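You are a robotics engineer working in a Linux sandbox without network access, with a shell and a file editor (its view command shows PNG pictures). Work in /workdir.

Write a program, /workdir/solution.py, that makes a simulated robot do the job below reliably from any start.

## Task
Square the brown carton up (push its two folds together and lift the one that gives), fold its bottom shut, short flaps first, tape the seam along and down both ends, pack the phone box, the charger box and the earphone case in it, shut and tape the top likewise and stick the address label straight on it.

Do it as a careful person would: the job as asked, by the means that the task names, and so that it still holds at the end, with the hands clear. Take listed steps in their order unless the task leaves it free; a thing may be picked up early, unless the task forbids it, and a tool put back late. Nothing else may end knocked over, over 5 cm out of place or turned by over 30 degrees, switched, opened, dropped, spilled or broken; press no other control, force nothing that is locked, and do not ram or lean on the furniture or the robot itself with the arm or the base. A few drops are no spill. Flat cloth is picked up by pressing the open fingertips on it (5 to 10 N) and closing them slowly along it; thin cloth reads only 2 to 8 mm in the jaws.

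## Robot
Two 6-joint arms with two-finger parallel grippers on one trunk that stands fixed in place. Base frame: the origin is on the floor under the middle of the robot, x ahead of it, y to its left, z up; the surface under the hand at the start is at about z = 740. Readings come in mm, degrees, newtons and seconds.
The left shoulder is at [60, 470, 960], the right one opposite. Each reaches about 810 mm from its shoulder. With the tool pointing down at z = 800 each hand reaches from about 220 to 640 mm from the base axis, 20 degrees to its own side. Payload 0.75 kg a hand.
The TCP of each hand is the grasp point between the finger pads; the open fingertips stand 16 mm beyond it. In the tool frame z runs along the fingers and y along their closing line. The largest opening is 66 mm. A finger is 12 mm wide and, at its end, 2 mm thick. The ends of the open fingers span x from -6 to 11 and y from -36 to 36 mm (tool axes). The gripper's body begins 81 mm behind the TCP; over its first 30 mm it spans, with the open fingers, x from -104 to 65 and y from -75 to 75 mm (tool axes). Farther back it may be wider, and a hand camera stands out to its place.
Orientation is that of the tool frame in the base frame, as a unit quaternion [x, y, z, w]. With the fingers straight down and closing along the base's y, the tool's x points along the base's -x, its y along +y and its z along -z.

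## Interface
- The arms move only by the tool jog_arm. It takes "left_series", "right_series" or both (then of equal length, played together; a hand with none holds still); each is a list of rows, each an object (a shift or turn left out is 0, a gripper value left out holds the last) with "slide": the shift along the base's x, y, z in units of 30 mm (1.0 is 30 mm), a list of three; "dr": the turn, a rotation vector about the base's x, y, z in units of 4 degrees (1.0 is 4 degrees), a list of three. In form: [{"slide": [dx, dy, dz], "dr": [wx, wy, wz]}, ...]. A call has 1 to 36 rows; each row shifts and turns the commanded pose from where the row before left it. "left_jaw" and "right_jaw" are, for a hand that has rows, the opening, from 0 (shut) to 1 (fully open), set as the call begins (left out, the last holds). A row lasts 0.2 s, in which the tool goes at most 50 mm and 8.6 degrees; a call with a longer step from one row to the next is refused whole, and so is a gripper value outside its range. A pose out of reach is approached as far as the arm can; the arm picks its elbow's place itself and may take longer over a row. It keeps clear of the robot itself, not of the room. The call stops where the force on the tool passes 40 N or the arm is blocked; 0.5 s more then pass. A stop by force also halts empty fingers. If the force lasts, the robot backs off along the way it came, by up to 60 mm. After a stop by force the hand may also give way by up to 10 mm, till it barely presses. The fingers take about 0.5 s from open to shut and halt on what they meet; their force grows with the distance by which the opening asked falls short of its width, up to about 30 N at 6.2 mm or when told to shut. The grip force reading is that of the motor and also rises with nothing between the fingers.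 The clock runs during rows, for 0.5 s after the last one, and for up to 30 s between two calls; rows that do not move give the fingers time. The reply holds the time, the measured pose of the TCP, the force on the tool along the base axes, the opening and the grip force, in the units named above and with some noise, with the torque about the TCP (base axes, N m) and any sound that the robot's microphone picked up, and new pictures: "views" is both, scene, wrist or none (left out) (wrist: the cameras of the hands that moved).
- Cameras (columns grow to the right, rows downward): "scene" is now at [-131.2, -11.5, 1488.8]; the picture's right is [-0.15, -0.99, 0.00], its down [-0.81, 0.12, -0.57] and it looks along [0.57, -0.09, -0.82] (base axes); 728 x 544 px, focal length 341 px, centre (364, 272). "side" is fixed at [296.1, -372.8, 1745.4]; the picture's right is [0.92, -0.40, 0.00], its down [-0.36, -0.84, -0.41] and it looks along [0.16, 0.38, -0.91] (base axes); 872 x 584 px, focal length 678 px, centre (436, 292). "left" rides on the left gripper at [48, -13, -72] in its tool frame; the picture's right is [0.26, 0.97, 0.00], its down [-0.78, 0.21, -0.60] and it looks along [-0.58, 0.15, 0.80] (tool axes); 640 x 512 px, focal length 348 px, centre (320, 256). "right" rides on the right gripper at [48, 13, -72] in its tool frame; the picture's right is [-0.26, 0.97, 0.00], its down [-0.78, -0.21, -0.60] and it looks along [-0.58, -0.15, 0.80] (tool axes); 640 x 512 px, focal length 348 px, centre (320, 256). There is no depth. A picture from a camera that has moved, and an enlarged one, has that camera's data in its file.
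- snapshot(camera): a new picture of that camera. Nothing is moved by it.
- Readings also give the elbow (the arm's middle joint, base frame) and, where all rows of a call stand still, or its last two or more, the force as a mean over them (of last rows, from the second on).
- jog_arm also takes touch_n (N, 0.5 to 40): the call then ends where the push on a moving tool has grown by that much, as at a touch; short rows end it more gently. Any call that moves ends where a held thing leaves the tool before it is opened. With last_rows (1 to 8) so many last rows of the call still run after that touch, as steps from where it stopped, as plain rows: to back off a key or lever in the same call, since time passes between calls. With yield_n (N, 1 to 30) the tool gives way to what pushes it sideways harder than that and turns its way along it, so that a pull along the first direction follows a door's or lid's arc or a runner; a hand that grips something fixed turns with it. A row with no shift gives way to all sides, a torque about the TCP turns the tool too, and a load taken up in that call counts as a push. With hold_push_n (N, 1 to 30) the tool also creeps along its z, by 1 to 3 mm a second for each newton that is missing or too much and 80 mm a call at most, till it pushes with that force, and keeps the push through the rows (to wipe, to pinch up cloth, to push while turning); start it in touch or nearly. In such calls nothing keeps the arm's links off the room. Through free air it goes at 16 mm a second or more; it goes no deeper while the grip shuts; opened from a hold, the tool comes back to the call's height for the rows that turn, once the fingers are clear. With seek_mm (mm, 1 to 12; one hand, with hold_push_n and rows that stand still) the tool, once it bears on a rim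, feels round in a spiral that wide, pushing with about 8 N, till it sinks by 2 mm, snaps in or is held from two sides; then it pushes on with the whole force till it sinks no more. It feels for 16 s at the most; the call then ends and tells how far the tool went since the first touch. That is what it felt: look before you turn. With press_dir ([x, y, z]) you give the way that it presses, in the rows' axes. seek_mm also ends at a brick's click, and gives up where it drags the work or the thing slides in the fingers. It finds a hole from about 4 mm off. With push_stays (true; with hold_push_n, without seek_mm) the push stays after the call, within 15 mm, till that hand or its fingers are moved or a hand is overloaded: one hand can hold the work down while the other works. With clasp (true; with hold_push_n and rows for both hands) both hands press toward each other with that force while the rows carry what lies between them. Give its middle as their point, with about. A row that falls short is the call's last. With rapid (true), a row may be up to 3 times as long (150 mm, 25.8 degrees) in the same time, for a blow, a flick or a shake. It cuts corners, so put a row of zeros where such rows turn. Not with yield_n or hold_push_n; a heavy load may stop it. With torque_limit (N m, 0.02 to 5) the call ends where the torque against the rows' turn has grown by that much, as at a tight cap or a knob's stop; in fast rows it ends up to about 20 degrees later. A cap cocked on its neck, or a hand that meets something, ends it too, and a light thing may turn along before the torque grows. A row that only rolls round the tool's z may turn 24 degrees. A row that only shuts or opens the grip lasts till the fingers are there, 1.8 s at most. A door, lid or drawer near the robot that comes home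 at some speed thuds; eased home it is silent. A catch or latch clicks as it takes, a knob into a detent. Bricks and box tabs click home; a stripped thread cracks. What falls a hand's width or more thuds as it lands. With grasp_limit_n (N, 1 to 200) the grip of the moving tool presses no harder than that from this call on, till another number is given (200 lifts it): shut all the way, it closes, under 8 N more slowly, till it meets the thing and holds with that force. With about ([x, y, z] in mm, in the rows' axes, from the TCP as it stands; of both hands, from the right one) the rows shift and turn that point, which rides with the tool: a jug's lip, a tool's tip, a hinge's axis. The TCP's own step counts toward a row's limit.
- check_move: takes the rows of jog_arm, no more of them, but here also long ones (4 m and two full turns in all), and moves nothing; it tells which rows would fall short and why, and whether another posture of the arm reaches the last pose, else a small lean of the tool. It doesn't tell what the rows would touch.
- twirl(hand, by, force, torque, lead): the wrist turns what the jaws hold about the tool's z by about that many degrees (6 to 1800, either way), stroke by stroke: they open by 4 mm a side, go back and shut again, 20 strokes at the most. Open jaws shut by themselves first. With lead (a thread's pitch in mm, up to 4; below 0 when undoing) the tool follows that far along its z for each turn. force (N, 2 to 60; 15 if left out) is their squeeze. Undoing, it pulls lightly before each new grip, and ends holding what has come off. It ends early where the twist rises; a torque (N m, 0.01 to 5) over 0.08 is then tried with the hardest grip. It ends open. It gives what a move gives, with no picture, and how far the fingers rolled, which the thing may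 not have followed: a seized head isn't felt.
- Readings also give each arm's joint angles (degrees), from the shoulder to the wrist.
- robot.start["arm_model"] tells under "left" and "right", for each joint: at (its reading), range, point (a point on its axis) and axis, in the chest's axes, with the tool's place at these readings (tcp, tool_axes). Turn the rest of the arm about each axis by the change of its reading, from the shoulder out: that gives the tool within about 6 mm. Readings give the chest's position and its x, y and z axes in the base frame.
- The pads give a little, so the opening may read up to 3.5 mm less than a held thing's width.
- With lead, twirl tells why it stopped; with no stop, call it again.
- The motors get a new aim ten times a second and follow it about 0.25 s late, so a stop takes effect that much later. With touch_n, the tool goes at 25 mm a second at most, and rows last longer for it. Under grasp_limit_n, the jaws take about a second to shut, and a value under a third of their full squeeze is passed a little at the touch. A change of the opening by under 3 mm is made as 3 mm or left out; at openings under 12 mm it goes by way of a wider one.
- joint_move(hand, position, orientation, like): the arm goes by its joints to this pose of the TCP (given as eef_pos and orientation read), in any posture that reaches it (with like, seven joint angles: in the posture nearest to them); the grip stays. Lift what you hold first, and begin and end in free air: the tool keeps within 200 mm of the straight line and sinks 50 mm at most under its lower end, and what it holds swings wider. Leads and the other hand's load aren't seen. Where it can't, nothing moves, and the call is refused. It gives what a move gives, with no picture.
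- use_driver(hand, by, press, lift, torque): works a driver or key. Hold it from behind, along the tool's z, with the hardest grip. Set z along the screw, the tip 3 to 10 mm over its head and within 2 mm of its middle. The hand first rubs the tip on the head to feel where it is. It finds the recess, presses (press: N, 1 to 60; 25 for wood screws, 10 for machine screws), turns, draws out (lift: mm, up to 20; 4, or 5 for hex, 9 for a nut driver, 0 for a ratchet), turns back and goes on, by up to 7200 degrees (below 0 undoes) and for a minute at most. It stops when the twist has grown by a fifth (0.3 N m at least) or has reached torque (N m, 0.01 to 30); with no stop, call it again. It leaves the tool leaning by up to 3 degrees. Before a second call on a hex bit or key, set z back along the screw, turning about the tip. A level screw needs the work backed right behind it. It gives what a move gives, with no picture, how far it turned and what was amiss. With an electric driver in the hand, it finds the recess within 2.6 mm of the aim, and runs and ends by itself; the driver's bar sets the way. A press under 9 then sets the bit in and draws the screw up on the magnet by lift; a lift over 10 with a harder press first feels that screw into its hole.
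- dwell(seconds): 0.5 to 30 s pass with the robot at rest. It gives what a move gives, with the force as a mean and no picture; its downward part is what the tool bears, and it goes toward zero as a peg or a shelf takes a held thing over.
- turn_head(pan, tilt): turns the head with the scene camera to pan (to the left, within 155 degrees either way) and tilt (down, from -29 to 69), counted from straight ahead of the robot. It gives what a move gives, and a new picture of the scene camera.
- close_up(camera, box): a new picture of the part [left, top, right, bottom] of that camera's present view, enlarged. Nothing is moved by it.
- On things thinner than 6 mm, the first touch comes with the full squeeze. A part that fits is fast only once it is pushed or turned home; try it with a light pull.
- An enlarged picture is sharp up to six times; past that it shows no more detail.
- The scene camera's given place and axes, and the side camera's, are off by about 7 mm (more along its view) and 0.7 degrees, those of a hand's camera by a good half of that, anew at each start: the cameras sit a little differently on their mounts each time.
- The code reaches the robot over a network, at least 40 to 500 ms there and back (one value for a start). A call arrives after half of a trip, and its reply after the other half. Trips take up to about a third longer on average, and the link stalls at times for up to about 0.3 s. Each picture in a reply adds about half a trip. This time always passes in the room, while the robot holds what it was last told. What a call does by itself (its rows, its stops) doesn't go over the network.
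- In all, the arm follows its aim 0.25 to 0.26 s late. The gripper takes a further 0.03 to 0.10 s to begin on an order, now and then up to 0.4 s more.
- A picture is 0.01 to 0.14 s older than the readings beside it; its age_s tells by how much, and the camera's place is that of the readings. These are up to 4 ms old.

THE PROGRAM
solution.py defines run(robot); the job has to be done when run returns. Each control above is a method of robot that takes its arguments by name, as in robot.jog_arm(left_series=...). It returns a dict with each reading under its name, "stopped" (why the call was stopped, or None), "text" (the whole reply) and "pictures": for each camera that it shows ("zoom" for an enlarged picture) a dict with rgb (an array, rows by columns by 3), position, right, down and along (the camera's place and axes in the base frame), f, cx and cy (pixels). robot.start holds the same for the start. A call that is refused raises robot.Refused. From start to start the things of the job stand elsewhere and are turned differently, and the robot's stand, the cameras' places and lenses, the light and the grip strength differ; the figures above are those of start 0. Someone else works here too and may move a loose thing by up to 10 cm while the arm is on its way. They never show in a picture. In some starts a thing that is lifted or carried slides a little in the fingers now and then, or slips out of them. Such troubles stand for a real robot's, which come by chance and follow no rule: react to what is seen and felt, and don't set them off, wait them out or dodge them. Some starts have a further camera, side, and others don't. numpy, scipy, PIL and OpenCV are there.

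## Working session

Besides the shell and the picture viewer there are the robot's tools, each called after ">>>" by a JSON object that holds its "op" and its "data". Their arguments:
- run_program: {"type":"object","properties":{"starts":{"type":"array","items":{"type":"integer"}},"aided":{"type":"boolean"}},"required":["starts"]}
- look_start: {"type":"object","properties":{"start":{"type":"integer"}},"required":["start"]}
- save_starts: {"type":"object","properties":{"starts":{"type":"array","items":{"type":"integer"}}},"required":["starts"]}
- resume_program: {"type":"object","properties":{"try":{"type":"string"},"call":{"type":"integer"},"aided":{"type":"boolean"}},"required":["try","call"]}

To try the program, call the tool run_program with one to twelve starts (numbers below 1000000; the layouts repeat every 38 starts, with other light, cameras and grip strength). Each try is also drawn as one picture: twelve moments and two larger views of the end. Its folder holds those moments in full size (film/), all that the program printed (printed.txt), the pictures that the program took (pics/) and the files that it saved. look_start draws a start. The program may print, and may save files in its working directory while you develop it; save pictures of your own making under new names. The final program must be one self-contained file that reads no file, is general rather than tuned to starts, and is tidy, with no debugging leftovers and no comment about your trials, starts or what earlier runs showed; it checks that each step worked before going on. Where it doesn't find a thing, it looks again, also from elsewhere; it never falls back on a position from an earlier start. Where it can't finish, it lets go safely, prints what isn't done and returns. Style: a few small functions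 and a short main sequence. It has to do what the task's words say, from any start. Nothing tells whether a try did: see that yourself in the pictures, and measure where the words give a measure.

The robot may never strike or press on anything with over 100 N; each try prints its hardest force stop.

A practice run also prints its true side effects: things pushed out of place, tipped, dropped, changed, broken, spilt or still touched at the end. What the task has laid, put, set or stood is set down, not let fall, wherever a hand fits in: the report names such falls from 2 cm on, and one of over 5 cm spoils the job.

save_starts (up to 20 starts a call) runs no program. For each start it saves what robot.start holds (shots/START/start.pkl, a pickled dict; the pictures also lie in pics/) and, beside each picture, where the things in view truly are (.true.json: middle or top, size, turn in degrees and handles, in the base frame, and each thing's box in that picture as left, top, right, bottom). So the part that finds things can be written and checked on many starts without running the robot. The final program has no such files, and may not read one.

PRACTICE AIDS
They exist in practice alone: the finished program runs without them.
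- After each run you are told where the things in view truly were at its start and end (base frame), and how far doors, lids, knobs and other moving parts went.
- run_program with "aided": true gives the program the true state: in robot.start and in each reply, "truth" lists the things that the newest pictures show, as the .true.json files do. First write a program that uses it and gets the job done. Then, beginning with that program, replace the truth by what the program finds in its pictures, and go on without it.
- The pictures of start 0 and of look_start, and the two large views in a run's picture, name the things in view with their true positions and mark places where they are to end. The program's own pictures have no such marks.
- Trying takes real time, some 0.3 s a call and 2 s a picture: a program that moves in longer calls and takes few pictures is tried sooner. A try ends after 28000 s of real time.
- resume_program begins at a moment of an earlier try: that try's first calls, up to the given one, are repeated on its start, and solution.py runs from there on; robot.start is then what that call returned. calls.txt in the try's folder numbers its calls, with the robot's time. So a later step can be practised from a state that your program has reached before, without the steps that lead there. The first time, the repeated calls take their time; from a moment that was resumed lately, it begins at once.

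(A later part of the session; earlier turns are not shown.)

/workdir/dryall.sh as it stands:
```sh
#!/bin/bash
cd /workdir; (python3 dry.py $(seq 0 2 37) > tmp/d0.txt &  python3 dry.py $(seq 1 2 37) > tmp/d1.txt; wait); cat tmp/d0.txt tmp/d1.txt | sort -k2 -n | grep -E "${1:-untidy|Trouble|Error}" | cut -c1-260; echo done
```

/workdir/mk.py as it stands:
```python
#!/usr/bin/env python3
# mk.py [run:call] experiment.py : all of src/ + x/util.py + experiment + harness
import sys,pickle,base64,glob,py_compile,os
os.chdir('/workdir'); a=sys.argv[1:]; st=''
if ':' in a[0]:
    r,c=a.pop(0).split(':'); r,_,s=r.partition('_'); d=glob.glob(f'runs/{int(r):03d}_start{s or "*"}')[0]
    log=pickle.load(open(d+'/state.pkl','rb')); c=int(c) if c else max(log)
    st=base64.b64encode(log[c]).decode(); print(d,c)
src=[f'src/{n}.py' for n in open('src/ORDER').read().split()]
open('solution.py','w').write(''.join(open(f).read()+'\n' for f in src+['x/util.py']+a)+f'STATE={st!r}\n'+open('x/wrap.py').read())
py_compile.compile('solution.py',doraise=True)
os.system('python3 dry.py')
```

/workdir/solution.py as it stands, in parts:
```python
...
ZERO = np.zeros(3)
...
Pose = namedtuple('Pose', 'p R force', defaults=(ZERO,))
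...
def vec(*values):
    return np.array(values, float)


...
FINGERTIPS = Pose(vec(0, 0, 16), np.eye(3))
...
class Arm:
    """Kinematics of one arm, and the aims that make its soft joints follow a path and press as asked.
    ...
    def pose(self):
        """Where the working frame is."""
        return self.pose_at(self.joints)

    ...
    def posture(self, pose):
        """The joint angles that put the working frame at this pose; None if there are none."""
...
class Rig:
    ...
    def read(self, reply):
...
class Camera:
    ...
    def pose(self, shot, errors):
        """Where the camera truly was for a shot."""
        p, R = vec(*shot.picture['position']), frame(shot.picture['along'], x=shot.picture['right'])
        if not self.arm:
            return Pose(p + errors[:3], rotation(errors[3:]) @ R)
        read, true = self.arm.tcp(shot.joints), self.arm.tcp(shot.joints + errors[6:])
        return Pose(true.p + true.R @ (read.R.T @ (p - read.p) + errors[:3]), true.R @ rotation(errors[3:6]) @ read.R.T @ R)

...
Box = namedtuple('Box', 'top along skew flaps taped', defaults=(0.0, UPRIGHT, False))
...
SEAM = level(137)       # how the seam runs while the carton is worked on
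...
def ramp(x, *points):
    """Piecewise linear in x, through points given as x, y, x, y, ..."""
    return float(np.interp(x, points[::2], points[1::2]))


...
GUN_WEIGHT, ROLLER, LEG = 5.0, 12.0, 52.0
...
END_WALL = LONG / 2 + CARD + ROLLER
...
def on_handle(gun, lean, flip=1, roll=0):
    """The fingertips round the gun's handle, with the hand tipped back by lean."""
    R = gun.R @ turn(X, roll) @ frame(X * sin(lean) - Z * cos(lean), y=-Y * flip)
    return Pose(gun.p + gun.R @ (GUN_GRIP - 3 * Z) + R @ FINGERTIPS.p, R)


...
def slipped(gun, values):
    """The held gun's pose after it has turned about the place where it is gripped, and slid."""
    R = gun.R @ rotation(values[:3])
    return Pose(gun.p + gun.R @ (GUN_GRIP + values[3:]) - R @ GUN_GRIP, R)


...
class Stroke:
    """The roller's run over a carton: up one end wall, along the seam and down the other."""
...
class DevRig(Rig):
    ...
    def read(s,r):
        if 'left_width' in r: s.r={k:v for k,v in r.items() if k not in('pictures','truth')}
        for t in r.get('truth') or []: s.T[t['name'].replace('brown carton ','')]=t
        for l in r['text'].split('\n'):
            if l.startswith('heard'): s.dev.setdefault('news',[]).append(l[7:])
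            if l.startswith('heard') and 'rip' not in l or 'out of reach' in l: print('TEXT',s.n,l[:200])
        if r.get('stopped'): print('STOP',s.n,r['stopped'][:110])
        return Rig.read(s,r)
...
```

```bash
cd /workdir && cat src/tape.py
```

```text
# ---------------------------------------------------------------- taping

GUN_WEIGHT, ROLLER, LEG = 5.0, 12.0, 52.0
GUN_GRIP, GUN_TAIL, GUN_LEAN = GUN_HANDLE + 48 * X, GUN_HANDLE - 24 * X, 41
GUN_BALLS = [(vec(-8, 8, 0), 32), (GUN_HUB, 60)]
END_WALL = LONG / 2 + CARD + ROLLER
TAPE_MARK = 0.14        # by how much the colour of tape differs from the card's at least


def raised_gun(gun, angle):
    """The gun with its handle raised by angle and swung round, and its roller drawn in along the table."""
    R = turn(Z, 0.3 * angle) @ gun.R @ turn(Y, angle)
    return Pose(gun.p + (0.3 * Y - 1.6 * gun.R[:, 0]) * angle + Z * (8 * sin(angle) + GUN_HEIGHT * (cos(angle) - 1)), R)


def on_handle(gun, lean, flip=1, roll=0):
    """The fingertips round the gun's handle, with the hand tipped back by lean."""
    R = gun.R @ turn(X, roll) @ frame(X * sin(lean) - Z * cos(lean), y=-Y * flip)
    return Pose(gun.p + gun.R @ (GUN_GRIP - 3 * Z) + R @ FINGERTIPS.p, R)


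def backed_off(pose, distance):
    return shifted(pose, -distance * pose.R[:, 2])


def first_clear(rig, paths, others=()):
    """The first of some paths that the right hand can come in to and follow, clear of the wall and others; None if there is none."""
    def clear(pose):
        return rig.right.reaches(pose) and rig.right.clearance(pose, [rig.scene.wall, *others], 60) > 5

    return next((path for path in paths if all(map(clear, [backed_off(path[0], 75), backed_off(path[0], 40), *path]))), None)


def gun_lift(rig, gun):
    """The fingertips' path from round the handle of the lying gun till it stands steeply, if the arm has one.

    Held out flat, the gun would droop in the jaws; this way it turns in them only till the hand's angle suits the stroke.
    """
    return first_clear(rig, ([on_handle(raised_gun(gun, angle), min(lean + angle, GUN_LEAN), roll=roll) for angle in range(0, 71, 10)]
                             for roll, lean in product((0, 4), (30, 26, 22, 34))))


def grip_gun(rig, pose):
    """Shuts the right hand on the handle of the lying gun; tells whether it has it."""
    hand = rig.right
    rig.swing({hand: shifted(backed_off(pose, 75), 15 * Y)}, jaws={hand: 60})
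    rig.reach({hand: backed_off(pose, 40)})
    rig.reach({hand: pose}, speed=15)
    rig.grip(hand, 0); rig.show('gripped',hand)
    if abs(hand.width - 21) < 6:
        rig.scene.gun = None
        return True
    let_go_of_gun(rig, rig.scene.gun)
    return False


def let_go_of_gun(rig, gun):
    hand, rig.scene.gun = rig.right, gun
    hand.release()
    rig.grip(hand, 60)
    rig.move({hand: backed_off(hand.target, 75)})


def slide_gun(rig, goals):
    """Slides the lying gun along the table by its handle, to the first of some goals that it can; tells whether there was one."""
    def handle(gun):
        return Pose(gun.p + gun.R @ GUN_GRIP, turn(Z, yaw_of(gun.R[:, 0])))

    for goal in goals:
        stops = [blend(handle(rig.scene.gun), handle(goal), part) for part in np.linspace(0, 1, 7)]
        stops = [Pose(p - R @ GUN_GRIP, R) for p, R, _ in stops]
        paths = ([on_handle(stop, lean, flip) for stop in stops] for flip in (-1, 1) for lean in (10, 25, 40, -10, -25))
        if path := first_clear(rig, paths, [rig.scene.carton]):
            if grip_gun(rig, path[0]):
                rig.move({rig.right: path + [shifted(path[-1], ZERO, unit(path[-1].p - path[-2].p))]}, speed=10); hsee(rig,'slid')
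                let_go_of_gun(rig, goal)
            return True
    return False


def roomier(gun, home):
    """Ways for a gun that has fallen awkwardly to lie nearer to its home and more as it did, the nearest first."""
    here, there = (pose.p + pose.R @ GUN_GRIP for pose in (gun, home))
    twist = wrap(yaw_of(home.R[:, 0]) - yaw_of(gun.R[:, 0]))
    return [lying_gun(GUN_GRIP, *(here + (there + 70 * Y - here) * part)[:2], yaw_of(gun.R[:, 0]) + twist * turned, gun.R[2, 2] < 0)
            for turned, part in product((1, 0.6, 0.3, 0), (1, 0.5))]


def handier(rig, gun):
    """The ways for the gun to lie from which the hand can well lift it, the nearest first."""
    def shifted_round(back, aside, twist):
        return Pose(gun.p + vec(-back, aside, 0), turn(Z, twist) @ gun.R)

    for option in sorted(product((0, 40, 80, 120), (0, 20, 40, 60, 80), range(0, 50, 4)), key=vec(1, 1, 2).dot):
        if all(gun_lift(rig, shifted_round(*option + error)) for error in (ZERO, vec(-10, 0, -5), vec(0, -8, 2))):
            yield shifted_round(*option)


def take_gun(rig):
    """Picks the tape gun up; gives how it lay, and the path along which it was raised."""
    hand, scene = rig.right, rig.scene
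    for _ in range(6):
        hub = scene.gun.p + scene.gun.R @ GUN_HUB
        ahead = turn(Z, 28) @ -hand.homeward(hub)
        rig.swing({hand: hand.raised(Pose(hub + 28 * ahead, leaning(-ahead, 28, x=ahead)), 160)}, jaws={hand: 66})
        if confirm(rig, hand, 'tape gun', hub, scene.gun.R[:, 0]):
            gun, path = scene.gun, gun_lift(rig, scene.gun)
            scene.gun_home = scene.gun_home or gun
            if not path:
                slide_gun(rig, handier(rig, gun))
            elif grip_gun(rig, path[0]):
                rig.move({hand: path[:3]}, speed=10, grasp_limit_n=16)
                rig.move({hand: path[3:]}, speed=10, jaws={hand: 0}, grasp_limit_n=200)
                hand.hold(shifted(raised_gun(gun, 70), -hand.lag()), GUN_WEIGHT, GUN_BALLS)
                return gun, path
        find(rig, 'tape gun', hub)
    raise Trouble('the tape gun cannot be picked up')


def carrying(low, high):
    """The gun's path between standing on the table and hanging beside the carton, on which it stays too steep to droop."""
    sweep = (yaw_of(high.R[:, 2]) - yaw_of(low.R[:, 2])) % 360
    turned = high._replace(R=turn(Z, -sweep) @ high.R)
    return [Pose(at_height(low.p + (high.p - low.p) * part ** 1.5, ramp(part, 0, low.p[2], 0.1, low.p[2] + 35, 0.7, high.p[2])),
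                 turn(Z, sweep * part) @ blend(low, turned, part).R) for part in np.linspace(0, 1, 11)]


def return_gun(rig, gun, path, high):
    hand = rig.right
    rig.move({hand: carrying(shifted(hand.holding_at(path[-1]), 5 * Z), high)[::-1]})
    hand.release()
    rig.move({hand: path[::-1]}, speed=10, rest=2)
    let_go_of_gun(rig, gun)


def hoisting(gun, flip, lean, drag):
    """The fingertips' path from round the tail of the lying gun till it stands on its roller, pivoting in the jaws."""
    def fingertips(angle):
        R = leaning(-along, lean * max(0, 1 - angle / 88), y=cross(Z, along) * flip)
        edge = tail + along * (length - drag * min(1, angle / 32))
        return Pose(edge + turn(cross(Z, along), angle) @ (24 * Z - length * along) + R @ FINGERTIPS.p, R)

    along, tail, length = level(yaw_of(gun.R[:, 0])), at_height(gun.p + gun.R @ GUN_TAIL, TABLE), ROLLER - GUN_TAIL[0]
    return [fingertips(angle) for angle in range(0, 97, 8)]


def plan_hoist(rig, guns, flip):
    """The first of some ways to lie from which the gun can be hoisted, and the path; None if there is none."""
    others = [rig.scene.carton, *rig.scene.feeder, *rig.scene.goods.values()]
    for gun in guns:
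        paths = (hoisting(gun, flip, lean, drag) for drag in range(0, 241, 40) for lean in (25, 10, 38, -5, -20, -35))
        if path := first_clear(rig, (path for path in paths if gap(Thing(path[-1].p, X, (140, 140)), others) > 0), others):
            return gun, path
    return None


def hoist_gun(rig, home):
    """Lets the gun hang from its tail, and lays it down again near its home, the right side up; tells whether there was a way."""
    hand, gun, handle = rig.right, rig.scene.gun, home.p + home.R @ GUN_HANDLE
    goals = [lying_gun(GUN_HANDLE, handle[0] - back, handle[1] + 30, yaw_of(home.R[:, 0]) + twist) for back in (0, 60) for twist in (0, 20, 40)]
    plans = ((plan_hoist(rig, [gun], flip), plan_hoist(rig, goals, flip * round(gun.R[2, 2]))) for flip in (1, -1))
    for (_, up), (goal, down) in islice(filter(all, plans), 1):
        if grip_gun(rig, up[0]):
            hand.hold(hand.pose, GUN_WEIGHT, [(190 * Z, 60)])
            rig.move({hand: up + [shifted(up[-1], 25 * Z)]}, speed=12); hsee(rig,'up')
            rig.swing({hand: shifted(down[-1], 25 * Z)}); hsee(rig,'over')
            rig.move({hand: down[::-1]}, speed=12, rest=2); hsee(rig,'down')
            let_go_of_gun(rig, goal)
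        return True
    return False


def bring_gun_home(rig):
    """Sees to it that the gun, if it was taken, lies as it did."""
    for _ in range(8):
        home = rig.scene.gun_home
        if not home:
            return
        gun = find_fallen_gun(rig)
        turned = norm(turn_between(gun.R, home.R))
        if norm(gun.p + gun.R @ GUN_HUB - home.p - home.R @ GUN_HUB) < 20 and turned < 10:
            rig.scene.gun_home = None
        elif not (turned < 60 and slide_gun(rig, [home]) or hoist_gun(rig, home) or slide_gun(rig, roomier(gun, home))):
            break
    raise Trouble('the tape gun cannot be laid back')


def slipped(gun, values):
    """The held gun's pose after it has turned about the place where it is gripped, and slid."""
    R = gun.R @ rotation(values[:3])
    return Pose(gun.p + gun.R @ (GUN_GRIP + values[3:]) - R @ GUN_GRIP, R)


def match_gun(views, gun):
    """How far the gun has turned and slid from this pose; its roll, which shows best, is matched first."""
    def model(values, eye):
        return gun_at(slipped(gun, values), eye)

    def with_roll_in_place(droop):
        values = np.r_[droop * Y, ZERO]
        scores = agreement(views, model, values, 4, slides @ gun.R.T)
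        return Match(values + np.r_[ZERO, slides[scores.argmax()]], scores.max())

    slides = np.array(list(product(steps(16, 4), steps(12, 4), steps(12, 4))))
    guesses = sorted(map(with_roll_in_place, range(-18, 25, 3)), key=lambda guess: -guess.score)
    return max((refine(views, model, guess.values, vec(2, 5, 2, 6, 4, 4)) for guess in guesses[:4]), key=lambda match: match.score)


def sight_gun(rig):
    """Looks how the gun sits in the hand: it droops as it is lifted, and may slide."""
    hand = rig.right
    for _ in range(3):
        views = [look_at(rig, rig.head, hand.pose.p + hand.pose.R @ GUN_HUB, 200), look(rig, rig.left.camera)]
        match = match_gun(views, hand.pose)
        if match.score > SURE['held gun']:
            hand.hold(slipped(hand.pose, match.values), GUN_WEIGHT, GUN_BALLS)
            return
    raise Trouble('the tape gun has slipped in the hand')


def beside_seam(box):
    """The left hand's shut fingers on the far long flap, clear of the gun."""
    far = cross(box.along, Z)
    toward = unit(far + 0.7 * box.along)
    return Pose(box.top + far * 52 + box.along * 20 + 6 * Z, leaning(toward, 45, x=toward))


class Stroke:
    """The roller's run over a carton: up one end wall, along the seam and down the other."""

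    def __init__(self, rig, box, press):
        self.rig, self.press, self.aside, self.stop = rig, press, 0.0, None
        self.axes = np.c_[box.along, cross(Z, box.along), Z]
        self.origin = box.top + Z * CARD / 2

    def pose(self, along, up, tilt, ahead=0.0, down=0.0):
        """The roller this far along the seam and above the shut flaps, the handle tilted forward, pressing."""
        R = self.axes @ frame(Y, x=-Z * cos(tilt) - X * sin(tilt))
        return Pose(self.origin + self.axes @ vec(along, self.aside, up), R, self.axes @ vec(ahead, 0, -down))

    def place(self):
        """Where the roller is: along the seam, across it and above the flaps."""
        return (self.rig.right.pose.p - self.origin) @ self.axes

    def go(self, *stops):
        """Moves through some stops; tells what was heard."""
        self.rig.heard.clear()
        self.stop = stops[-1]
        self.rig.move({self.rig.right: [self.pose(*stop) for stop in stops]}, speed=10); gsee(self.rig,np.round(stops[-1]),self.rig.scene.box)
        return self.rig.heard

    def roll(self, along):
        """Rolls on along the top; the roller runs where it points, so it is steered back to the seam."""
        self.aside = float(np.clip(self.aside - 0.7 * self.place()[1], -18, 18))
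        self.go((along, ROLLER, ramp(along, -95, -25, -50, 0, 20, 15, 100, 42), 1, self.press))

    def lay(self, *places):
        for along in places:
            self.origin = self.origin + Z * 0.8 * (self.place()[2] - ROLLER)
            self.roll(along)

    def climb(self):
        """Lays the first leg, rolls over the edge and lays half of the seam."""
        press = 0.85 * self.press
        self.go((-150, 15, -24), (-END_WALL - 27, -LEG, -40), (-END_WALL - 15, -LEG, -46))
        self.rig.settle(self.rig.right)
        self.go((-END_WALL, -LEG, -46), (-END_WALL, -LEG, -46, press))
        self.origin = self.origin + self.axes[:, 0] * (self.place()[0] + END_WALL)
        self.go((-END_WALL, -25, -44, press), (-END_WALL, -8, -35, press))
        wall = self.place()[0]
        for up in range(-2, 26, 3):
            self.go((-END_WALL, up, -35, ramp(up, -2, press, 4, 5)))
            if self.place()[0] > wall + 9:
                break
        self.lay(*(along for along in (-95, -70, -45, -15) if along > self.place()[0]))

    def finish(self):
        """Rolls on till the roller drops over the far edge, lays the second leg and cuts the tape."""
        press = 0.85 * self.press
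        self.lay(15, 45, 72, 95)
        for along in range(101, 170, 6):
            self.roll(along)
            if self.place()[2] < ROLLER - 7:
                break
        self.aside = 0.0
        self.go((END_WALL + 5, -4, 48, 0, 1), (END_WALL + 3, -18, 53))
        self.go((END_WALL, -18, 53, -press, 1))
        wall = self.place()[0]
        self.go((wall, -LEG, 53, -press))
        for tilt in range(46, 28, -4):
            if 'snap' in self.go((wall, -LEG, tilt, -press)):
                break

    def leave(self):
        """Takes the roller off the carton and up."""
        if self.stop:
            (along, _, up), tilt = self.place(), self.stop[2]
            out = math.copysign(1, along)
            if up < 0:
                self.go((along + 10 * out, up, tilt), (along + 26 * out, up, 32 * out), (along + 24 * out, 0, 30 * out))
            self.go((along, 42, 0.45 * tilt))


def tape_seam(rig, press):
    """Tapes the seam that the left hand holds shut, and lays the gun back."""
    (left, right), box = rig.arms, rig.scene.box
    stroke = Stroke(rig, box, press)
    gun, path = take_gun(rig)
    beside = stroke.pose(-150, 36, -12)
    try:
        rig.move({right: carrying(right.target, beside)})
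        sight_gun(rig)
        stroke.climb()
        press_on(rig, beside_seam(box), 0)
        stroke.finish()
    finally:
        if right.load:
            stroke.leave()
            rig.move({left: shifted(left.target, 80 * Z)})
            rig.retire(left)
            return_gun(rig, gun, path, beside)


def tape_marks(view, points, across):
    """By how much the colour just beside each of the points differs from that of the card farther out, on both sides."""
    rows = np.array([[point + across * aside for aside in (-13, 13, -36, 36)] for point in points])
    shades = cv2.GaussianBlur(np.log(view.rgb + np.float32(12)), (0, 0), 2)
    shades = cv2.remap(shades, np.float32(view.pixels(rows)), None, cv2.INTER_LINEAR)
    return np.linalg.norm(shades[:, :2] - shades[:, 2:], axis=-1).min(1) * view.shows(rows).all(1)


def is_taped(rig):
    """Looks whether tape lies along the shut seam and down both ends; glare may hide it from one side."""
    box = find_box(rig, rig.scene.box._replace(flaps=SHUT, taped=True))
    seam, across = [box.top + box.along * x for x in steps(100, 13)], cross(Z, box.along)
    on_seam, on_ends = tape_marks(look_at(rig, rig.head, box.top, 150), seam, across), np.zeros((2, 3))
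    for arm, on_end in zip(rig.arms, on_ends):
        end = box.top + box.along * arm.side * (LONG / 2 + CARD)
        for swing, height in ((0, 110), (25, 170)):
            if min(on_end) < TAPE_MARK:
                out = turn(Z, swing) @ unit(box.along * arm.side + arm.homeward(end))
                rig.swing({arm: arm.camera.aiming(end + out * 170 + height * Z, end - 25 * Z)}, jaws={arm: 66})
                view = look(rig, arm.camera)
                on_seam = np.maximum(on_seam, tape_marks(view, seam, across))
                on_end[:] = np.maximum(on_end, tape_marks(view, [end - Z * depth for depth in (14, 23, 32)], across))
        rig.retire(arm)
    pr('   tape',on_seam.min()*100,on_ends*100)
    return min(on_seam.min(), on_ends.min()) > TAPE_MARK


def seal(rig, fold):
    """Shuts the upper flaps, which fold gets ready, and tapes them."""
    def shut_by():
        return min(rig.scene.box.flaps[1::2])

    presses = [12, 11, 9]
    while shut_by() < 76 or not is_taped(rig):
        if not presses:
            raise Trouble('the tape does not stick')
        if rig.scene.box.taped:
            find_box(rig, rig.scene.box._replace(taped=False), *SIDES)
        if shut_by() < 45:
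            fold(rig)
        elif shut_by() < 76:
            push_long_flaps(rig, *rig.arms)
        hold_shut(rig)
        tape_seam(rig, presses.pop())
        bring_gun_home(rig)
```

```bash
cd /workdir && cat src/flip.py src/label.py src/job.py x/util.py x/wrap.py x/m1.py x/fake.py
```

```text
# ---------------------------------------------------------------- turning over

FORK = 44.0     # the opening with which a hand takes an upright edge of the carton


def turn_over(rig):
    """Takes the carton by two opposite upright edges, rolls it over their diagonal and sets it down again."""
    box = rig.scene.box
    far = cross(box.along, Z)
    corner, bisector = box.along * (LONG / 2 + CARD) + far * (SHORT / 2 + CARD), unit(box.along + far)
    start, high, end = box.top[2] - 58, TABLE + 225, TABLE + 60

    def hands(height, part, force=0.0, out=0.0):
        R, pitch = turn(corner, -180 * part), ramp(part, 0, 28, 1, -35)
        return {arm: Pose(at_height(box.top, height) + R @ (corner - bisector * (FORK / 2 - out)) * arm.side,
                          R @ frame(-unit(corner) * arm.side * cos(pitch) - Z * sin(pitch), x=Z), -R @ unit(corner) * arm.side * force)
                for arm in rig.arms}

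    rig.swing(hands(start + 40, 0, out=60), jaws={arm: FORK for arm in rig.arms})
    rig.reach(hands(start, 0, out=15)); rig.show('near')
    rig.move(in_step([hands(start, 0), hands(start, 0, 7)]), speed=6, rest=2); fsee(rig,'clasp')
    rig.move(in_step([hands(high, part, 7) for part in np.linspace(0, 1, 13)] + [hands(end + 20, 1, 7)]), speed=12); fsee(rig,'low')
    rig.move(hands(end - 4, 1, 7), speed=6); fsee(rig,'down')
    rig.move(in_step([hands(end, 1), hands(end + 5, 1, out=45), hands(end + 120, 1, out=70)]), speed=12); fsee(rig,'free')
    box = Box(at_height(box.top, TABLE + CARD / 2 + WALL), turn(corner, 180) @ box.along)
    rig.scene.note_box(box)
    find_box(rig, box, reach=40, swing=16)
# ---------------------------------------------------------------- label

PINCHED = SIZES['label'][0] / 2 - 14        # how far from its middle the fingertips take the label
# The left hand on the label's free end: which way up it is, how far it is swung round in the label's plane, and its slope.
Pinch = namedtuple('Pinch', 'roll swing slope')


def on_label(pinch, point, along, slope):
    """The fingertips at a point of the label, whose end they hold bent up by slope."""
    across = cross(Z, along)
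    return Pose(point, turn(across, slope) @ turn(Z, pinch.swing) @ frame(along, x=across * pinch.roll))


def peeling(pinch, label):
    """The left hand's poses before the label's free end, round it, and having drawn the label off."""
    at = on_label(pinch, label.centre + Z * label.size[2] - label.along * PINCHED, label.along, pinch.slope)
    return shifted(at, -26 * label.along), at, shifted(at, -30 * label.along + 40 * Z), shifted(at, -35 * label.along + 120 * Z)


def label_place(box):
    return box.top + Z * CARD / 2 + cross(Z, box.along) * 28


def laying(pinch, box, height=0.0, back=0.0):
    slope = math.degrees(math.asin(min(0.7, 0.42 / cos(pinch.swing))))
    return on_label(pinch, label_place(box) + box.along * (PINCHED + back) + Z * height, -box.along, slope)


def choose_pinch(rig):
    """The flattest way to take the label that keeps the hand off the carton and serves to lay it, too."""
    hand, scene = rig.left, rig.scene
    options = map(Pinch._make, product((1, -1), range(-60, 31, 10), range(20, 61, 5)))
    for pinch in sorted(options, key=lambda pinch: pinch.slope + 0.4 * abs(pinch.swing)):
        poses = peeling(pinch, scene.label)
        if (all(map(hand.reaches, (*poses, laying(pinch, scene.box), laying(pinch, scene.box, 100, 60))))
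                and min(hand.clearance(pose, [scene.carton], 36) for pose in poses) > 12):
            return pinch
    raise Trouble('the label is out of reach')


def take_label(rig):
    hand = rig.left
    for _ in range(4):
        label, pinch = rig.scene.label, choose_pinch(rig); 'DRY' in globals() or print(pinch)
        rig.swing({hand: hand.raised(peeling(pinch, label)[0], 80)}, jaws={hand: 50})
        if confirm(rig, hand, 'label', label.centre, label.along):
            before, at, *off = peeling(pinch, rig.scene.label)
            rig.reach({hand: before}, jaws={hand: 36})
            rig.reach({hand: at}, speed=10); lsee(rig,'at')
            rig.grip(hand, 0)
            rig.move({hand: off[0]}, speed=6); lsee(rig,'pull')
            rig.move({hand: off[1]}, speed=10); lsee(rig,'off')
            return pinch
        find(rig, 'label', label.centre)
    raise Trouble('the label cannot be picked up')


def dab(rig, box, places):
    """Presses the label on with the right hand's fingertips, at these places along it."""
    def pose(along, height=0.0, force=0.0):
        return Pose(label_place(box) + box.along * along + Z * (height + 2), leaning(-box.along, 25, x=-box.along), -force * Z)

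    for along in places:
        if norm(rig.right.target.p - pose(along).p) > 60:
            rig.swing({rig.right: pose(along, 60)}, jaws={rig.right: 36})
        rig.reach({rig.right: pose(along, 12)}, speed=15)
        rig.move({rig.right: [pose(along, 0, 2), pose(along, 0, 7), pose(along, 0, 7), pose(along), pose(along, 12)]}, speed=8)


def lay_label(rig, pinch):
    """Lets the label's hanging end down on the carton, and presses it on from there."""
    left, box = rig.left, rig.scene.box
    rig.swing({left: laying(pinch, box, 110)})
    rig.reach({left: laying(pinch, box, 75)}); lsee(rig,'over')
    rig.move({left: [laying(pinch, box, *stop) for stop in ((50, 10), (30, 4), (10, 1))]}, speed=8); lsee(rig,'10')
    dab(rig, box, (-49, -35, -21, -7)); lsee(rig,'dabbed')
    rig.move({left: laying(pinch, box, 16, 1)}, jaws={left: 14}, rest=3)
    rig.move({left: laying(pinch, box, 18, 45)}, speed=6); lsee(rig,'out')
    rig.move({left: laying(pinch, box, 100, 60)})
    dab(rig, box, (7, 21, 35, 49)); lsee(rig,'done')


def label_on(rig, box):
    """Looks whether the label lies straight on the carton."""
    def model(values, eye):
        return block(vec(*values[:2], box.top[2] + CARD / 2), (*SIZES['label'][:2], 0), turn(Z, values[2]), 5)

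    guess = vec(*label_place(box)[:2], yaw_of(box.along))
    values = make_sure(rig, 'label', box.top, 160, lambda views: locate(views, model, [guess], (30, 30), 25, 4)); pr('label',values-guess)
    return abs(wrap(values[2] - guess[2])) < 6


def stick_label(rig):
    find(rig, 'label', rig.scene.label.centre)
    lay_label(rig, take_label(rig))
    if not label_on(rig, find_box(rig, rig.scene.box)):
        raise Trouble('the label is not straight')
# ---------------------------------------------------------------- the job

def let_go(rig):
    """Sets down what the hands still hold, and draws them back from what they touch."""
    for arm in rig.arms:
        with suppress(Trouble):
            if arm.load:
                rig.feel({arm: -Z}, most=arm.pose.p[2] - TABLE)
        arm.release()
        with suppress(Trouble):
            rig.move({arm: arm.pose}, jaws={arm: max(30, arm.width + 12)}, rest=3, grasp_limit_n=200)
            if arm.pose.p[2] < TABLE + 260:
                rig.move({arm: [arm.raised(backed_off(arm.pose, 30), 20), arm.raised(backed_off(arm.pose, 60), 70)]}, speed=15)
    with suppress(Trouble):
        rig.retire()


def find_carton(rig):
    scene = rig.scene
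    if scene.box:
        find_box(rig, scene.box._replace(taped=False), *SIDES)
    elif scene.carton:
        find_loose_carton(rig)
        for name in STOWAGE:
            find(rig, name, scene.goods[name].centre if name in scene.goods else None)


def look_again(rig):
    """Finds the carton after trouble, and brings the tape gun back if it was dropped."""
    find_carton(rig)
    if rig.scene.gun_home:
        bring_gun_home(rig)
        find_carton(rig)


def attempt(rig, step):
    """Tells whether a step worked; after trouble it is taken up again from what is then seen."""
    for retry in range(4):
        try:
            if retry:
                look_again(rig)
            step(rig)
            return True
        except Trouble as trouble:
            print(f'Trouble: {trouble}'); dev_trouble(rig,trouble)
            let_go(rig)
    return False


STEPS = {
    'calibrate the arms': calibrate,
    'find the things': survey,
    'square the carton up': square_up,
    'shut and tape its bottom': lambda rig: seal(rig, fold_bottom),
    'turn it over': turn_over,
    **{f'pack the {name}': partial(pack_good, name=name) for name in STOWAGE},
    'shut and tape its top': lambda rig: seal(rig, fold_top),
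    'stick the label on': stick_label,
}


def run(robot):
    rig = Rig(robot)
    for done, step in enumerate(STEPS.values()):
        if not attempt(rig, step):
            print('Not done: ' + ', '.join(list(STEPS)[done:]))
            return
    print('The carton is packed, taped and labelled.')
from scipy.optimize import least_squares
import pickle,base64,traceback,sys,io,time
DEV=[]
def tv(x): return np.array(x,float)
def fmt(x):
    if isinstance(x,(np.ndarray,tuple,list)): return '['+' '.join(fmt(v) for v in x)+']'
    return str(round(x)) if isinstance(x,(float,np.floating)) else str(x)
def pr(*a): print(' '.join(map(fmt,a)))
def true_flat(b):
    w=b.T['back wall']; a=level(yaw_of(w['axis'])-90)
    return at_height(tv(w['centre'])+a*75,TABLE),a
def true_box(b):
    c=b.T['brown carton']; f=tv(c['centre']); t=level(c['yaw']); th=b.T['left wall']['now']
    w=cross(Z,t); s=np.sign((tv(b.T['back wall']['centre'])-f)@w)
    m=f+s*w*76.6*sin(th)+t*75*cos(th)
    if t@(b.scene.box.along if b.scene.box else vec(-.3,1,0))<0: t=-t
    return at_height(m,TABLE),t,cross(Z,t)
def true_flaps(b):
    c,t,w=true_box(b); end='bottom' if b.T['left bottom flap']['pivot'][2]>b.T['left top flap']['pivot'][2] else 'top'
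    F=[b.T[f'{h} {end} flap'] for h in('left','right','front','back') if f'{h} {end} flap' in b.T]
    return [max(F,key=lambda f:unit(at_height(tv(f['pivot'])-c,0))@d)['now'] for d in(t,w,-t,-w)]
def flaps(b,tag='',*a):
    if 'DRY' in globals() or not b.T: return
    c,t,w=true_box(b); pr(' ',b.n,tag,true_flaps(b),'th',b.T['left wall']['now'],(c+b.gauge)[:2],yaw_of(t),*a,*[x for a in b.arms if a.pose.p[2]<1000 for x in(a.name[0],np.c_[t,w,Z].T@a.lag(),norm(b.F(a)))])
TN={'label':'address label','tape gun':'blue tape gun'}
def true_thing(T,k):
    t=T[TN.get(k,k)]; L,W,H=t['size']; return Thing(at_height(t['centre'],TABLE),level(t['yaw']+90*(W>L)),SIZES.get(k))
def true_scene(T):
    class B: pass
    B.T=T; lead=T.get('yellow test lead',{'centre':[325,386]})['centre']; s=Scene(); s.edge,s.mat=max(235,lead[0]-90),lead[1]-121
    s.goods={k:true_thing(T,k) for k in STOWAGE}; s.label=true_thing(T,'label'); s.carton=Thing(*true_flat(B),(370,248,12))
    g=T.get('blue tape gun',{'centre':[470,-500,769],'yaw':0}); G=turn(Z,g['yaw']); s.note_tube(*(s.carton.centre-75*s.carton.along)[:2],yaw_of(s.carton.along),2); s.gun=Pose(tv(g['centre'])+G@vec(141.5,-50.5,0),G)
    return s
def true_gun(b,G0):
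    t=b.T['blue tape gun']; c=tv(t['centre']); h=tv(t['handles'][0])
    def res(w):
        G=Rotation.from_rotvec(w).as_matrix()@G0; hz=math.hypot(G[0,0],G[1,0])
        return np.r_[c+G@vec(-93.8,-16.9,0)-h,2*(math.degrees(math.acos(np.clip(G[2,2],-1,1)))-t['tilt']),2*hz*wrap(yaw_of(G[:,0])-t['yaw']),w*10]
    G=Rotation.from_rotvec(least_squares(res,np.zeros(3)).x).as_matrix()@G0
    return Pose(c+G@vec(141.5,-50.5,0)+b.gauge,G)
def gsee(b,tag,box,end=None):
    if 'DRY' in globals() or not b.T: return
    h=b.right; g=true_gun(b,h.pose.R); c,t,w=true_box(b); B=np.c_[t,w,Z]; c=c+b.gauge; c0=b.dev.setdefault(round(box.top[2]),c)
    pr(' ',b.n,tag,'r',B.T@(g.p-at_height(c,box.top[2]+2)),'al',yaw_of((-g.R[2,0],-g.R[:,0]@t)),'lag',B.T@h.lag(),'box',(B.T@(c-c0))[:2],' '.join(b.dev.pop('news',[])))
def fsee(b,tag):
    if 'DRY' in globals() or not b.T: return
    c=b.T['brown carton']; pr(' ',b.n,tag,tv(c['centre']),c['yaw'],c['tilt'],*[x for a in b.arms for x in (a.name[0],a.lag(),b.F(a),a.width)])
def psee(b,tag,name,box,arm):
    if 'DRY' in globals() or not b.T: return
    g=b.T[name]; c,t,w=true_box(b); B=np.c_[t,-w,Z]
    pr(' ',b.n,tag,name[:5],B.T@(tv(g['centre'])-c+TABLE*Z),'tilt',g['tilt'],'box',(B.T@(c+b.gauge-box.top))[:2],true_flaps(b),'lag',B.T@arm.lag(),arm.width)
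def lsee(b,tag):
    if 'DRY' in globals() or not b.T: return
    t=b.T['address label']; L=b.left; c,a,w=true_box(b); B=np.c_[a,w,Z]
    pr(' ',b.n,tag,B.T@(tv(t['centre'])-c+TABLE*Z),'yaw',wrap(t['yaw']+90-yaw_of(a),180),'tilt',t['tilt'],t['foot_top_z'],'lag',L.lag(),L.width,*b.dev.pop('news',[]))
def hsee(b,tag):
    if 'DRY' in globals() or not b.T: return
    g=b.T['blue tape gun']; h=b.right; pr(' ',b.n,tag,tv(g['centre']),g['yaw'],g['tilt'],tv(g['handles'][0]),'hand',h.pose.p,h.lag(),b.F(h),h.width)
def inlook(b,k,v,c):
    if 'DRY' not in globals(): pr(' ',b.n,'inside',k,v.shot.camera.name,c*1000); keep(b,'in',[v],args=(b.scene.box,))
def packed(v):
    s=v.shot; return dict(s.picture,rgb=cv2.imencode('.png',v.rgb)[1],cam=s.camera.name,joints=s.joints,width=s.width,limbs=s.limbs)
def keep(b,tag,views,**k):
    if 'DRY' not in globals(): pickle.dump(dict(k,views=[packed(v) for v in views],T=dict(b.T),gauge=b.gauge,errors={c.name:c.errors for c in(b.head,b.left.camera,b.right.camera)}),open(f'v{b.n:03d}_{tag}.pkl','wb'))
def hook(f):
    name=f.__name__[1:]; old=globals()[name]; globals()[name]=lambda *a,**k:f(old,*a,**k)
if 'DRY' not in globals():
    @hook
    def _refine(old,views,*a,**k):
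        m=old(views,*a,**k); b=DEV[0]
        if b.last is None or b.last[0] is not views or m.score>b.last[1].score or len(m.values)==8: b.last=views,m
        return m
    @hook
    def _match_gun(old,views,gun):
        m=old(views,gun); b=DEV[0]; e=[]
        if b.T:
            f=slipped(gun,m.values); g=true_gun(b,f.R); c,t,_=true_box(b); R=turn(Z,wrap(yaw_of(b.scene.box.along)-yaw_of(t))); g=Pose(at_height(b.scene.box.top,TABLE)+R@(g.p-b.gauge-c),R@g.R); e=['e',g.R.T@(f.p-g.p)]
            keep(b,'gun',views,args=(gun,g,0))
        pr(b.n,'gun',m.values,m.score*100,*e); return m
    def thing_err(b,k):
        s=b.scene; t=s.label if k=='label' else s.goods.get(k) or Thing(s.gun.p-s.gun.R@vec(141.5,-50.5,0),s.gun.R[:,0],0)
        if TN.get(k,k) not in b.T: return ''
        g=true_thing(b.T,k); e=at_height(t.centre-g.centre,0)
        if k=='phone box' and not b.gauge.any(): b.gauge=e; pr('gauge',e)
        return np.r_[(e-b.gauge)[:2],wrap(yaw_of(t.along)-yaw_of(g.along),180)]
    @hook
    def _find(old,b,k,near=None):
        try: old(b,k,near)
        except Trouble: keep(b,k[:4],b.last[0]); raise
        e=thing_err(b,k); vs,m=b.last
        if len(e) and abs(e).max()>4 or len(vs)>1 or m.score<SURE[k]+.06: pr(b.n,'find',k,e,m.score*100,len(vs)); keep(b,k[:4],vs)
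    @hook
    def _confirm(old,b,arm,k,*a):
        r=old(b,arm,k,*a); pr(b.n,'confirm',k[:4],arm.name[0],r,thing_err(b,k),b.last[1].score*100); keep(b,'c'+k[:4],b.last[0],args=a); return r
    @hook
    def _find_fallen_gun(old,b):
        try: g=old(b)
        finally: keep(b,'fallen',b.last[0],args=(b.scene.carton,))
        t=b.T.get('blue tape gun'); pr(b.n,'fallen',g.p+g.R@GUN_HANDLE,yaw_of(g.R[:,0]),g.R[2,2],*([tv(t['handles'][0]),t['yaw'],t['tilt']] if t else [])); return g
    @hook
    def _find_loose_carton(old,b):
        try: old(b)
        finally: keep(b,'loose',b.last[0])
        pr(b.n,'loose',b.scene.box or b.scene.tube)
    @hook
    def _tape_marks(old,view,*a): keep(DEV[0],'tape',[view],args=a); return old(view,*a)
    @hook
    def _find_flat(old,b):
        old(b); f=b.scene.carton; pr(b.n,'flat',f.centre[:2],yaw_of(f.along),b.last[1].score*100,*(['e',(f.centre-true_flat(b)[0]-b.gauge)[:2],wrap(yaw_of(f.along)-yaw_of(true_flat(b)[1]))] if b.T else [])); return f
    @hook
    def _find_tube(old,b):
        t=b.scene.tube
        try: old(b); r=b.scene.tube
        finally: keep(b,'tube',b.last[0],args=(t,))
        c=b.T.get('brown carton'); pr(b.n,'tube',r[0][:2],yaw_of(r[1]),r[2],b.last[1].score*100,*(['true',b.T['left wall']['now']] if c else [])); return r
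    @hook
    def _match_box(old,views,box,*a,**k):
        m=old(views,box,*a,**k); b=DEV[0]; v=m.values; keep(b,'box',views,args=(box,*a)); e=[]
        if b.T: c,t,w=true_box(b); e=['e',(v[:2]-(c+b.gauge)[:2]),wrap(v[2]-yaw_of(t)),'th',b.T['left wall']['now'],v[4:]-true_flaps(b)]
        pr(b.n,'box',v[:2],v[2],v[3],v[4:],m.score*100,*e); return m
def steps_of(b,*fs):
    for f in fs:
        if 'DRY' not in globals(): print(f'== {b.n} {f.__name__} {b.r["time"]:.0f}s')
        f(b)
def dev_trouble(b,e):
    if 'DRY' in globals(): raise e
    print('RETRY',b.n,str(e)[:60],where(e)); b.show('at')
def job(b,first=0,last=99):
    for name,step in list(STEPS.items())[first:last]:
        if 'DRY' not in globals(): print(f'== {b.n} {name} {b.r["time"]:.0f}s')
        if not attempt(b,step): print('FAIL',b.n,name); return
np.set_printoptions(precision=1,suppress=True,linewidth=220)
class DevRig(Rig):
    def __init__(s,robot):
        s.T={}; s.n=0; s.log={}; s.rec=[]; s.dev={}; s.gauge=ZERO; s.last=None
        Rig.__init__(s,robot)
    def read(s,r):
        if 'left_width' in r: s.r={k:v for k,v in r.items() if k not in('pictures','truth')}
        for t in r.get('truth') or []: s.T[t['name'].replace('brown carton ','')]=t
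        for l in r['text'].split('\n'):
            if l.startswith('heard'): s.dev.setdefault('news',[]).append(l[7:])
            if l.startswith('heard') and 'rip' not in l or 'out of reach' in l: print('TEXT',s.n,l[:200])
        if r.get('stopped'): print('STOP',s.n,r['stopped'][:110])
        return Rig.read(s,r)
    def snap(s):
        f=io.BytesIO(); Pk(f).dump({a:v for a,v in s.__dict__.items() if a not in('robot','log','rec','last')}); s.log[s.n]=f.getvalue()
    def call(s,c,**k):
        if c!='jog_arm': s.snap()
        s.n+=1; r=Rig.call(s,c,**k)
        s.rec.append((s.n,[(a.goal,a.joints,a.aim,a.force,a.way,a.leads) for a in s.arms]))
        return r
    def play(s,*a,**k):
        s.snap(); Rig.play(s,*a,**k)
    def F(s,a): return vec(*s.r[a.name+'_wrist_force'])
    def show(s,tag='',*arms):
        if 'DRY' not in globals(): pr(' ',s.n,tag,*[x for a in arms or s.arms for x in(a.name[0],a.pose.p,'lag',a.lag(),s.F(a),a.width)])
    def zoom(s,P,h): 
        if 'DRY' not in globals(): look_at(s,s.head,P,h)
class Pk(pickle.Pickler):
    def persistent_id(s,o): return o.shape if isinstance(o,np.ndarray) and o.ndim==3 and o.size>1e5 else None
class Unp(pickle.Unpickler):
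    def persistent_load(s,shape): return np.broadcast_to(np.uint8(0),shape)
    def find_class(s,m,n): return globals()[n] if m.split('.')[0] not in('numpy','builtins','collections','copyreg') else super().find_class(m,n)
def run(robot):
    import types
    sys.modules.setdefault(Arm.__module__,types.ModuleType(Arm.__module__))
    for k,v in list(globals().items()):
        if isinstance(v,type) and v.__module__==Arm.__module__: setattr(sys.modules[Arm.__module__],k,v)
    b=DevRig(robot); DEV[:]=[b]
    if STATE:
        b.__dict__.update(Unp(io.BytesIO(base64.b64decode(STATE))).load())
        for k,v in Scene().__dict__.items(): b.scene.__dict__.setdefault(k,v)
        if b.scene.gun_home is b.scene.gun: b.scene.gun_home=None
    out=sys.stdout
    if 'DRY' not in globals(): sys.stdout=open('log.txt','w',buffering=1)
    try: main(b)
    except Exception as e:
        if 'DRY' in globals(): raise
        print('FAIL',b.n,repr(e)[:120],where(e)); b.show('end')
    sys.stdout=out
    if 'DRY' not in globals():
        b.snap(); pickle.dump(b.log,open('state.pkl','wb')); pickle.dump(b.rec,open('rec.pkl','wb'))
        L=open('log.txt').read().split('\n'); print('\n'.join(L[-30:] if STATE else [l for l in L if l.startswith(('FAIL','STOP','RETRY'))]+L[-3:]))
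def where(e): return ' < '.join(f'{f.name}:{f.lineno}' for f in traceback.extract_tb(e.__traceback__)[:0:-1] if f.name not in('<lambda>','play','call','steps_of','main'))
def main(b): job(b)
W={}
def stub(f): G[f.__name__[1:]]=f
@stub
def _calibrate(b): pass
@stub
def _survey(b): b.retire(); b.scene=W['scene']
@stub
def _find(b,k,near=None):
    if k in W: b.scene.note(k,(*W[k].centre[:2],yaw_of(W[k].along)+90*(W[k].size[0]<W[k].size[1])))
@stub
def _find_fallen_gun(b): b.retire(); return b.scene.gun
@hook
def _slide_gun(old,b,gs): g=b.scene.gun; r=old(b,gs); warn.setdefault('slide',np.round([*(b.scene.gun.p-g.p)[:2],norm(turn_between(g.R,b.scene.gun.R))])); return r
@stub
def _confirm(*a): return True
@hook
def _put_down(old,b,k,grip): W[k]=grip.good; old(b,k,grip)
@hook
def _drag_paths(old,arm,stops): W['flat']=stops[-1]; return old(arm,stops)
@stub
def _find_flat(b):
    if 'flat' in W: b.scene.note_tube(*(W['flat'][0]-75*W['flat'][1])[:2],yaw_of(W['flat'][1]),2)
@stub
def _find_tube(b): t=b.scene.tube._replace(opening=92); b.scene.note_tube(*roof_of(t)[:2],yaw_of(t.along),92)
@stub
def _lies_in_carton(b,k): list(views_of(b,b.scene.box.top-40*Z,180)); return True
@stub
def _find_box(b,box,*a,**k): b.scene.note_box(box); return box
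@stub
def _sight_gun(b):
    if W.get('work') is not b.right.work: b.right.hold(slipped(b.right.pose,vec(0,float(os.environ.get('DROOP',0)),0,0,0,0)),5,GUN_BALLS); W['work']=b.right.work
@hook
def _Stroke(old,*a):
    s=old(*a); go=s.go
    s.place=lambda: (lambda p:p+X*20*(-2<p[2]<10 and p[0]<0)-Z*10*(p[0]>118))((s.rig.right.pose.p-s.origin)@s.axes)
    s.go=lambda *st:(go(*st),['rip'])[1]
    return s
@stub
def _tape_marks(v,p,a): return np.ones(len(p))
@stub
def _label_on(b,box): return True
G['pr']=lambda *a:None
for k,v in STEPS.items():
    if getattr(v,'__name__','') in G: STEPS[k]=G[v.__name__]
@hook
def _clear_the_way(old,b,z):
    old(b,z); c=Clearing(b,z); u=c.untidiness(b.scene.goods)
    if u: warn['untidy']=[(k[:4],'zone' if gap(g,c.in_use)<-2 else 'pack') for k,g in b.scene.goods.items() if gap(g,c.in_use)<-2 or not c.packable(k,b.scene.goods)]
```

```bash
cd /workdir && ./mk.py x/m1.py && time ./dryall.sh "untidy|Trouble|Error|WALL|Dropped" && DROOP=-12 ./dry.py 7 34 19 && DROOP=-19 ./dry.py 7 34 19
```

```text
dry 25 ok 396 (r spread_long_flaps 101/36/163) (l views_of 41/95/15)
done
Trouble: the right hand cannot reach [ 390. -123.  843.]
dry 7 Trouble('the right hand cannot reach [ 390. -123.  843.]') solve:207 < move:327 < go:1968 < roll:1974 < lay:1979 < climb:1994 < tape_seam:2032 < seal:2086 < attempt:2256 < dev_trouble:2409 < attempt:2259 < job:2414 334 (slide [-40.  60.   8.]) (r spread_long_flaps 101/36/163) (l views_of 41/95/15) (r <lambda> 117/8/84)
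Trouble: the right hand cannot reach [ 390. -123.  842.]
dry 34 Trouble('the right hand cannot reach [ 390. -123.  842.]') solve:207 < move:327 < go:1968 < roll:1974 < lay:1979 < climb:1994 < tape_seam:2032 < seal:2086 < attempt:2256 < dev_trouble:2409 < attempt:2259 < job:2414 351 (r spread_long_flaps 101/36/163) (l views_of 41/95/15) (r <lambda> 117/8/84)
Trouble: the right hand cannot reach [ 421. -123.  842.]
dry 19 Trouble('the right hand cannot reach [ 421. -123.  842.]') solve:207 < move:327 < go:1968 < roll:1974 < lay:1979 < climb:1994 < tape_seam:2032 < seal:2086 < attempt:2256 < dev_trouble:2409 < attempt:2259 < job:2414 349 (l push_short_flaps 44/58/10) (slide [-40.  20.   4.]) (l views_of 41/95/15)
Trouble: the right hand cannot reach [ 390. -123.  842.]
dry 7 Trouble('the right hand cannot reach [ 390. -123.  842.]') solve:207 < move:327 < go:1968 < roll:1974 < lay:1979 < climb:1994 < tape_seam:2032 < seal:2086 < attempt:2256 < dev_trouble:2409 < attempt:2259 < job:2414 333 (slide [-40.  60.   8.]) (r <lambda> 114/10/77) (r spread_long_flaps 101/36/163) (l views_of 41/95/15) (r return_gun 57/7/151)
Trouble: the right hand cannot reach [ 390. -123.  843.]
dry 34 Trouble('the right hand cannot reach [ 390. -123.  843.]') solve:207 < move:327 < go:1968 < roll:1974 < lay:1979 < climb:1994 < tape_seam:2032 < seal:2086 < attempt:2256 < dev_trouble:2409 < attempt:2259 < job:2414 350 (r <lambda> 114/10/77) (r spread_long_flaps 101/36/163) (l views_of 41/95/15) (r return_gun 75/8/142)
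Trouble: the right hand cannot reach [ 414. -116.  843.]
dry 19 Trouble('the right hand cannot reach [ 414. -116.  843.]') solve:207 < move:327 < go:1968 < roll:1974 < lay:1979 < climb:1994 < tape_seam:2032 < seal:2086 < attempt:2256 < dev_trouble:2409 < attempt:2259 < job:2414 349 (l push_short_flaps 44/58/10) (slide [-40.  20.   4.]) (r <lambda> 111/6/59) (l views_of 41/95/15) (r return_gun 58/8/150)
real	4m19.671s
user	8m30.709s
sys	0m0.377s
```

```bash
cd /workdir && cat > tmp/tl.py <<'E'
import sys; sys.path.insert(0,'/workdir')
G={'__name__':'sol','DRY':True}; exec(compile(open('solution.py').read(),'solution.py','exec'),G); globals().update({k:v for k,v in G.items() if k[0]!='_'})
import numpy as np
class R: pass
r=R(); r.right=Arm('right'); h=r.right
for top in (vec(372,-106,912),vec(372,-90,838),vec(403,-70,838)):
  for droop in (6,0,-6,-12,-19):
    gun=Pose(ZERO,np.eye(3)); tips=on_handle(gun,41); g=slipped(gun,vec(0,droop,0,0,0,0))
    tcp=Pose(tips.p-tips.R@FINGERTIPS.p,tips.R); h.work=Pose(tcp.R.T@(g.p-tcp.p),tcp.R.T@g.R)
    s=Stroke(r,Box(top,SEAM),9); out=[]
    for stop in [(-150,36,-12),(-END_WALL,-LEG,-46),(-END_WALL,0,-35)]+[(a,12,ramp(a,-95,-25,-50,0,20,15,100,42)) for a in(-95,-70,-45,-15,15,45,72,95,120)]+[(END_WALL,-18,53),(END_WALL,-LEG,53),(END_WALL,-LEG,30)]:
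        q=h.posture(s.pose(*stop)); out.append('  -  ' if q is None else f'{q[4]:2.0f}/{q[3]:4.0f}')
    print(top[2],f'{droop:3d}',*out)
E
python3 tmp/tl.py
```

```text
912.0   6 65/  34 76/  62 73/  54 64/  46 53/  30 47/   7 47/ -10 51/ -25 59/ -41 69/ -50 77/ -56 81/ -57 86/ -64 83/ -65 66/ -52
912.0   0 58/  40 70/  68 67/  60 58/  52 46/  36 38/  10 38/ -11 42/ -29 52/ -46 62/ -55 70/ -61 74/ -61 79/ -68 77/ -69 60/ -58
912.0  -6 51/  47 66/  75 61/  66 52/  60 38/  44 29/  14 29/ -13 34/ -35 45/ -53 56/ -62 64/ -66 68/ -67 73/ -73 72/ -75 55/ -66
912.0 -12 46/  56 62/  83 57/  74 47/  69 32/  56 20/  23 19/ -16 26/ -45 39/ -62 50/ -70 58/ -73 62/ -73 68/ -79 68/ -82 51/ -76
912.0 -19 41/  70 60/  93 53/  85 43/  82 27/  75 12/  50  8/ -29 18/ -67 33/ -78 45/ -82 53/ -83 57/ -82 63/ -88 63/ -90 48/ -88
838.0   6 53/  38 70/  66 65/  58 54/  51 41/  35 33/   7 34/ -15 40/ -33 51/ -47 62/ -54 71/ -59 75/ -59 82/ -65 80/ -66 59/ -56
838.0   0 46/  46 65/  73 59/  65 49/  60 34/  44 24/  11 25/ -19 32/ -41 44/ -55 56/ -62 65/ -65 69/ -64 76/ -70 75/ -71 55/ -64
838.0  -6 41/  56 62/  81 55/  74 44/  70 28/  59 15/  20 16/ -28 25/ -54 39/ -66 51/ -70 60/ -72 64/ -71 71/ -76 70/ -78 51/ -74
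838.0 -12 37/  69 60/  90 53/  84 42/  82 25/  78  7/  53  8/ -57 20/ -75 35/ -79 47/ -80 56/ -80 60/ -79 67/ -83 66/ -85 49/ -85
838.0 -19 35/  87 59/ 101 51/  96 41/  98 25/ 105 10/ 136  9/-140 19/-109 33/ -99 44/ -94 53/ -92 56/ -89 63/ -92 63/ -95 48/ -98
838.0   6 55/  36 70/  64 66/  56 55/  49 43/  33 35/   7 36/ -13 40/ -29 50/ -45 60/ -53 69/ -58 74/ -58 80/ -65 79/ -66 58/ -55
838.0   0 48/  43 65/  71 60/  63 49/  57 35/  42 26/  11 26/ -16 32/ -37 43/ -52 54/ -60 63/ -64 67/ -64 74/ -70 73/ -71 53/ -63
838.0  -6 41/  53 61/  79 55/  72 44/  67 29/  55 17/  20 17/ -22 24/ -49 37/ -63 48/ -69 57/ -71 61/ -71 69/ -76 68/ -78 49/ -73
838.0 -12 37/  66 58/  88 51/  81 41/  79 24/  74  9/  47  8/ -43 18/ -70 32/ -77 44/ -79 53/ -80 57/ -79 64/ -83 64/ -86 46/ -84
838.0 -19 34/  84 57/ 100 49/  94 39/  96 24/ 102  9/ 127  7/-144 17/-109 30/ -98 41/ -94 49/ -92 52/ -90 60/ -93 60/ -96 45/ -99
```

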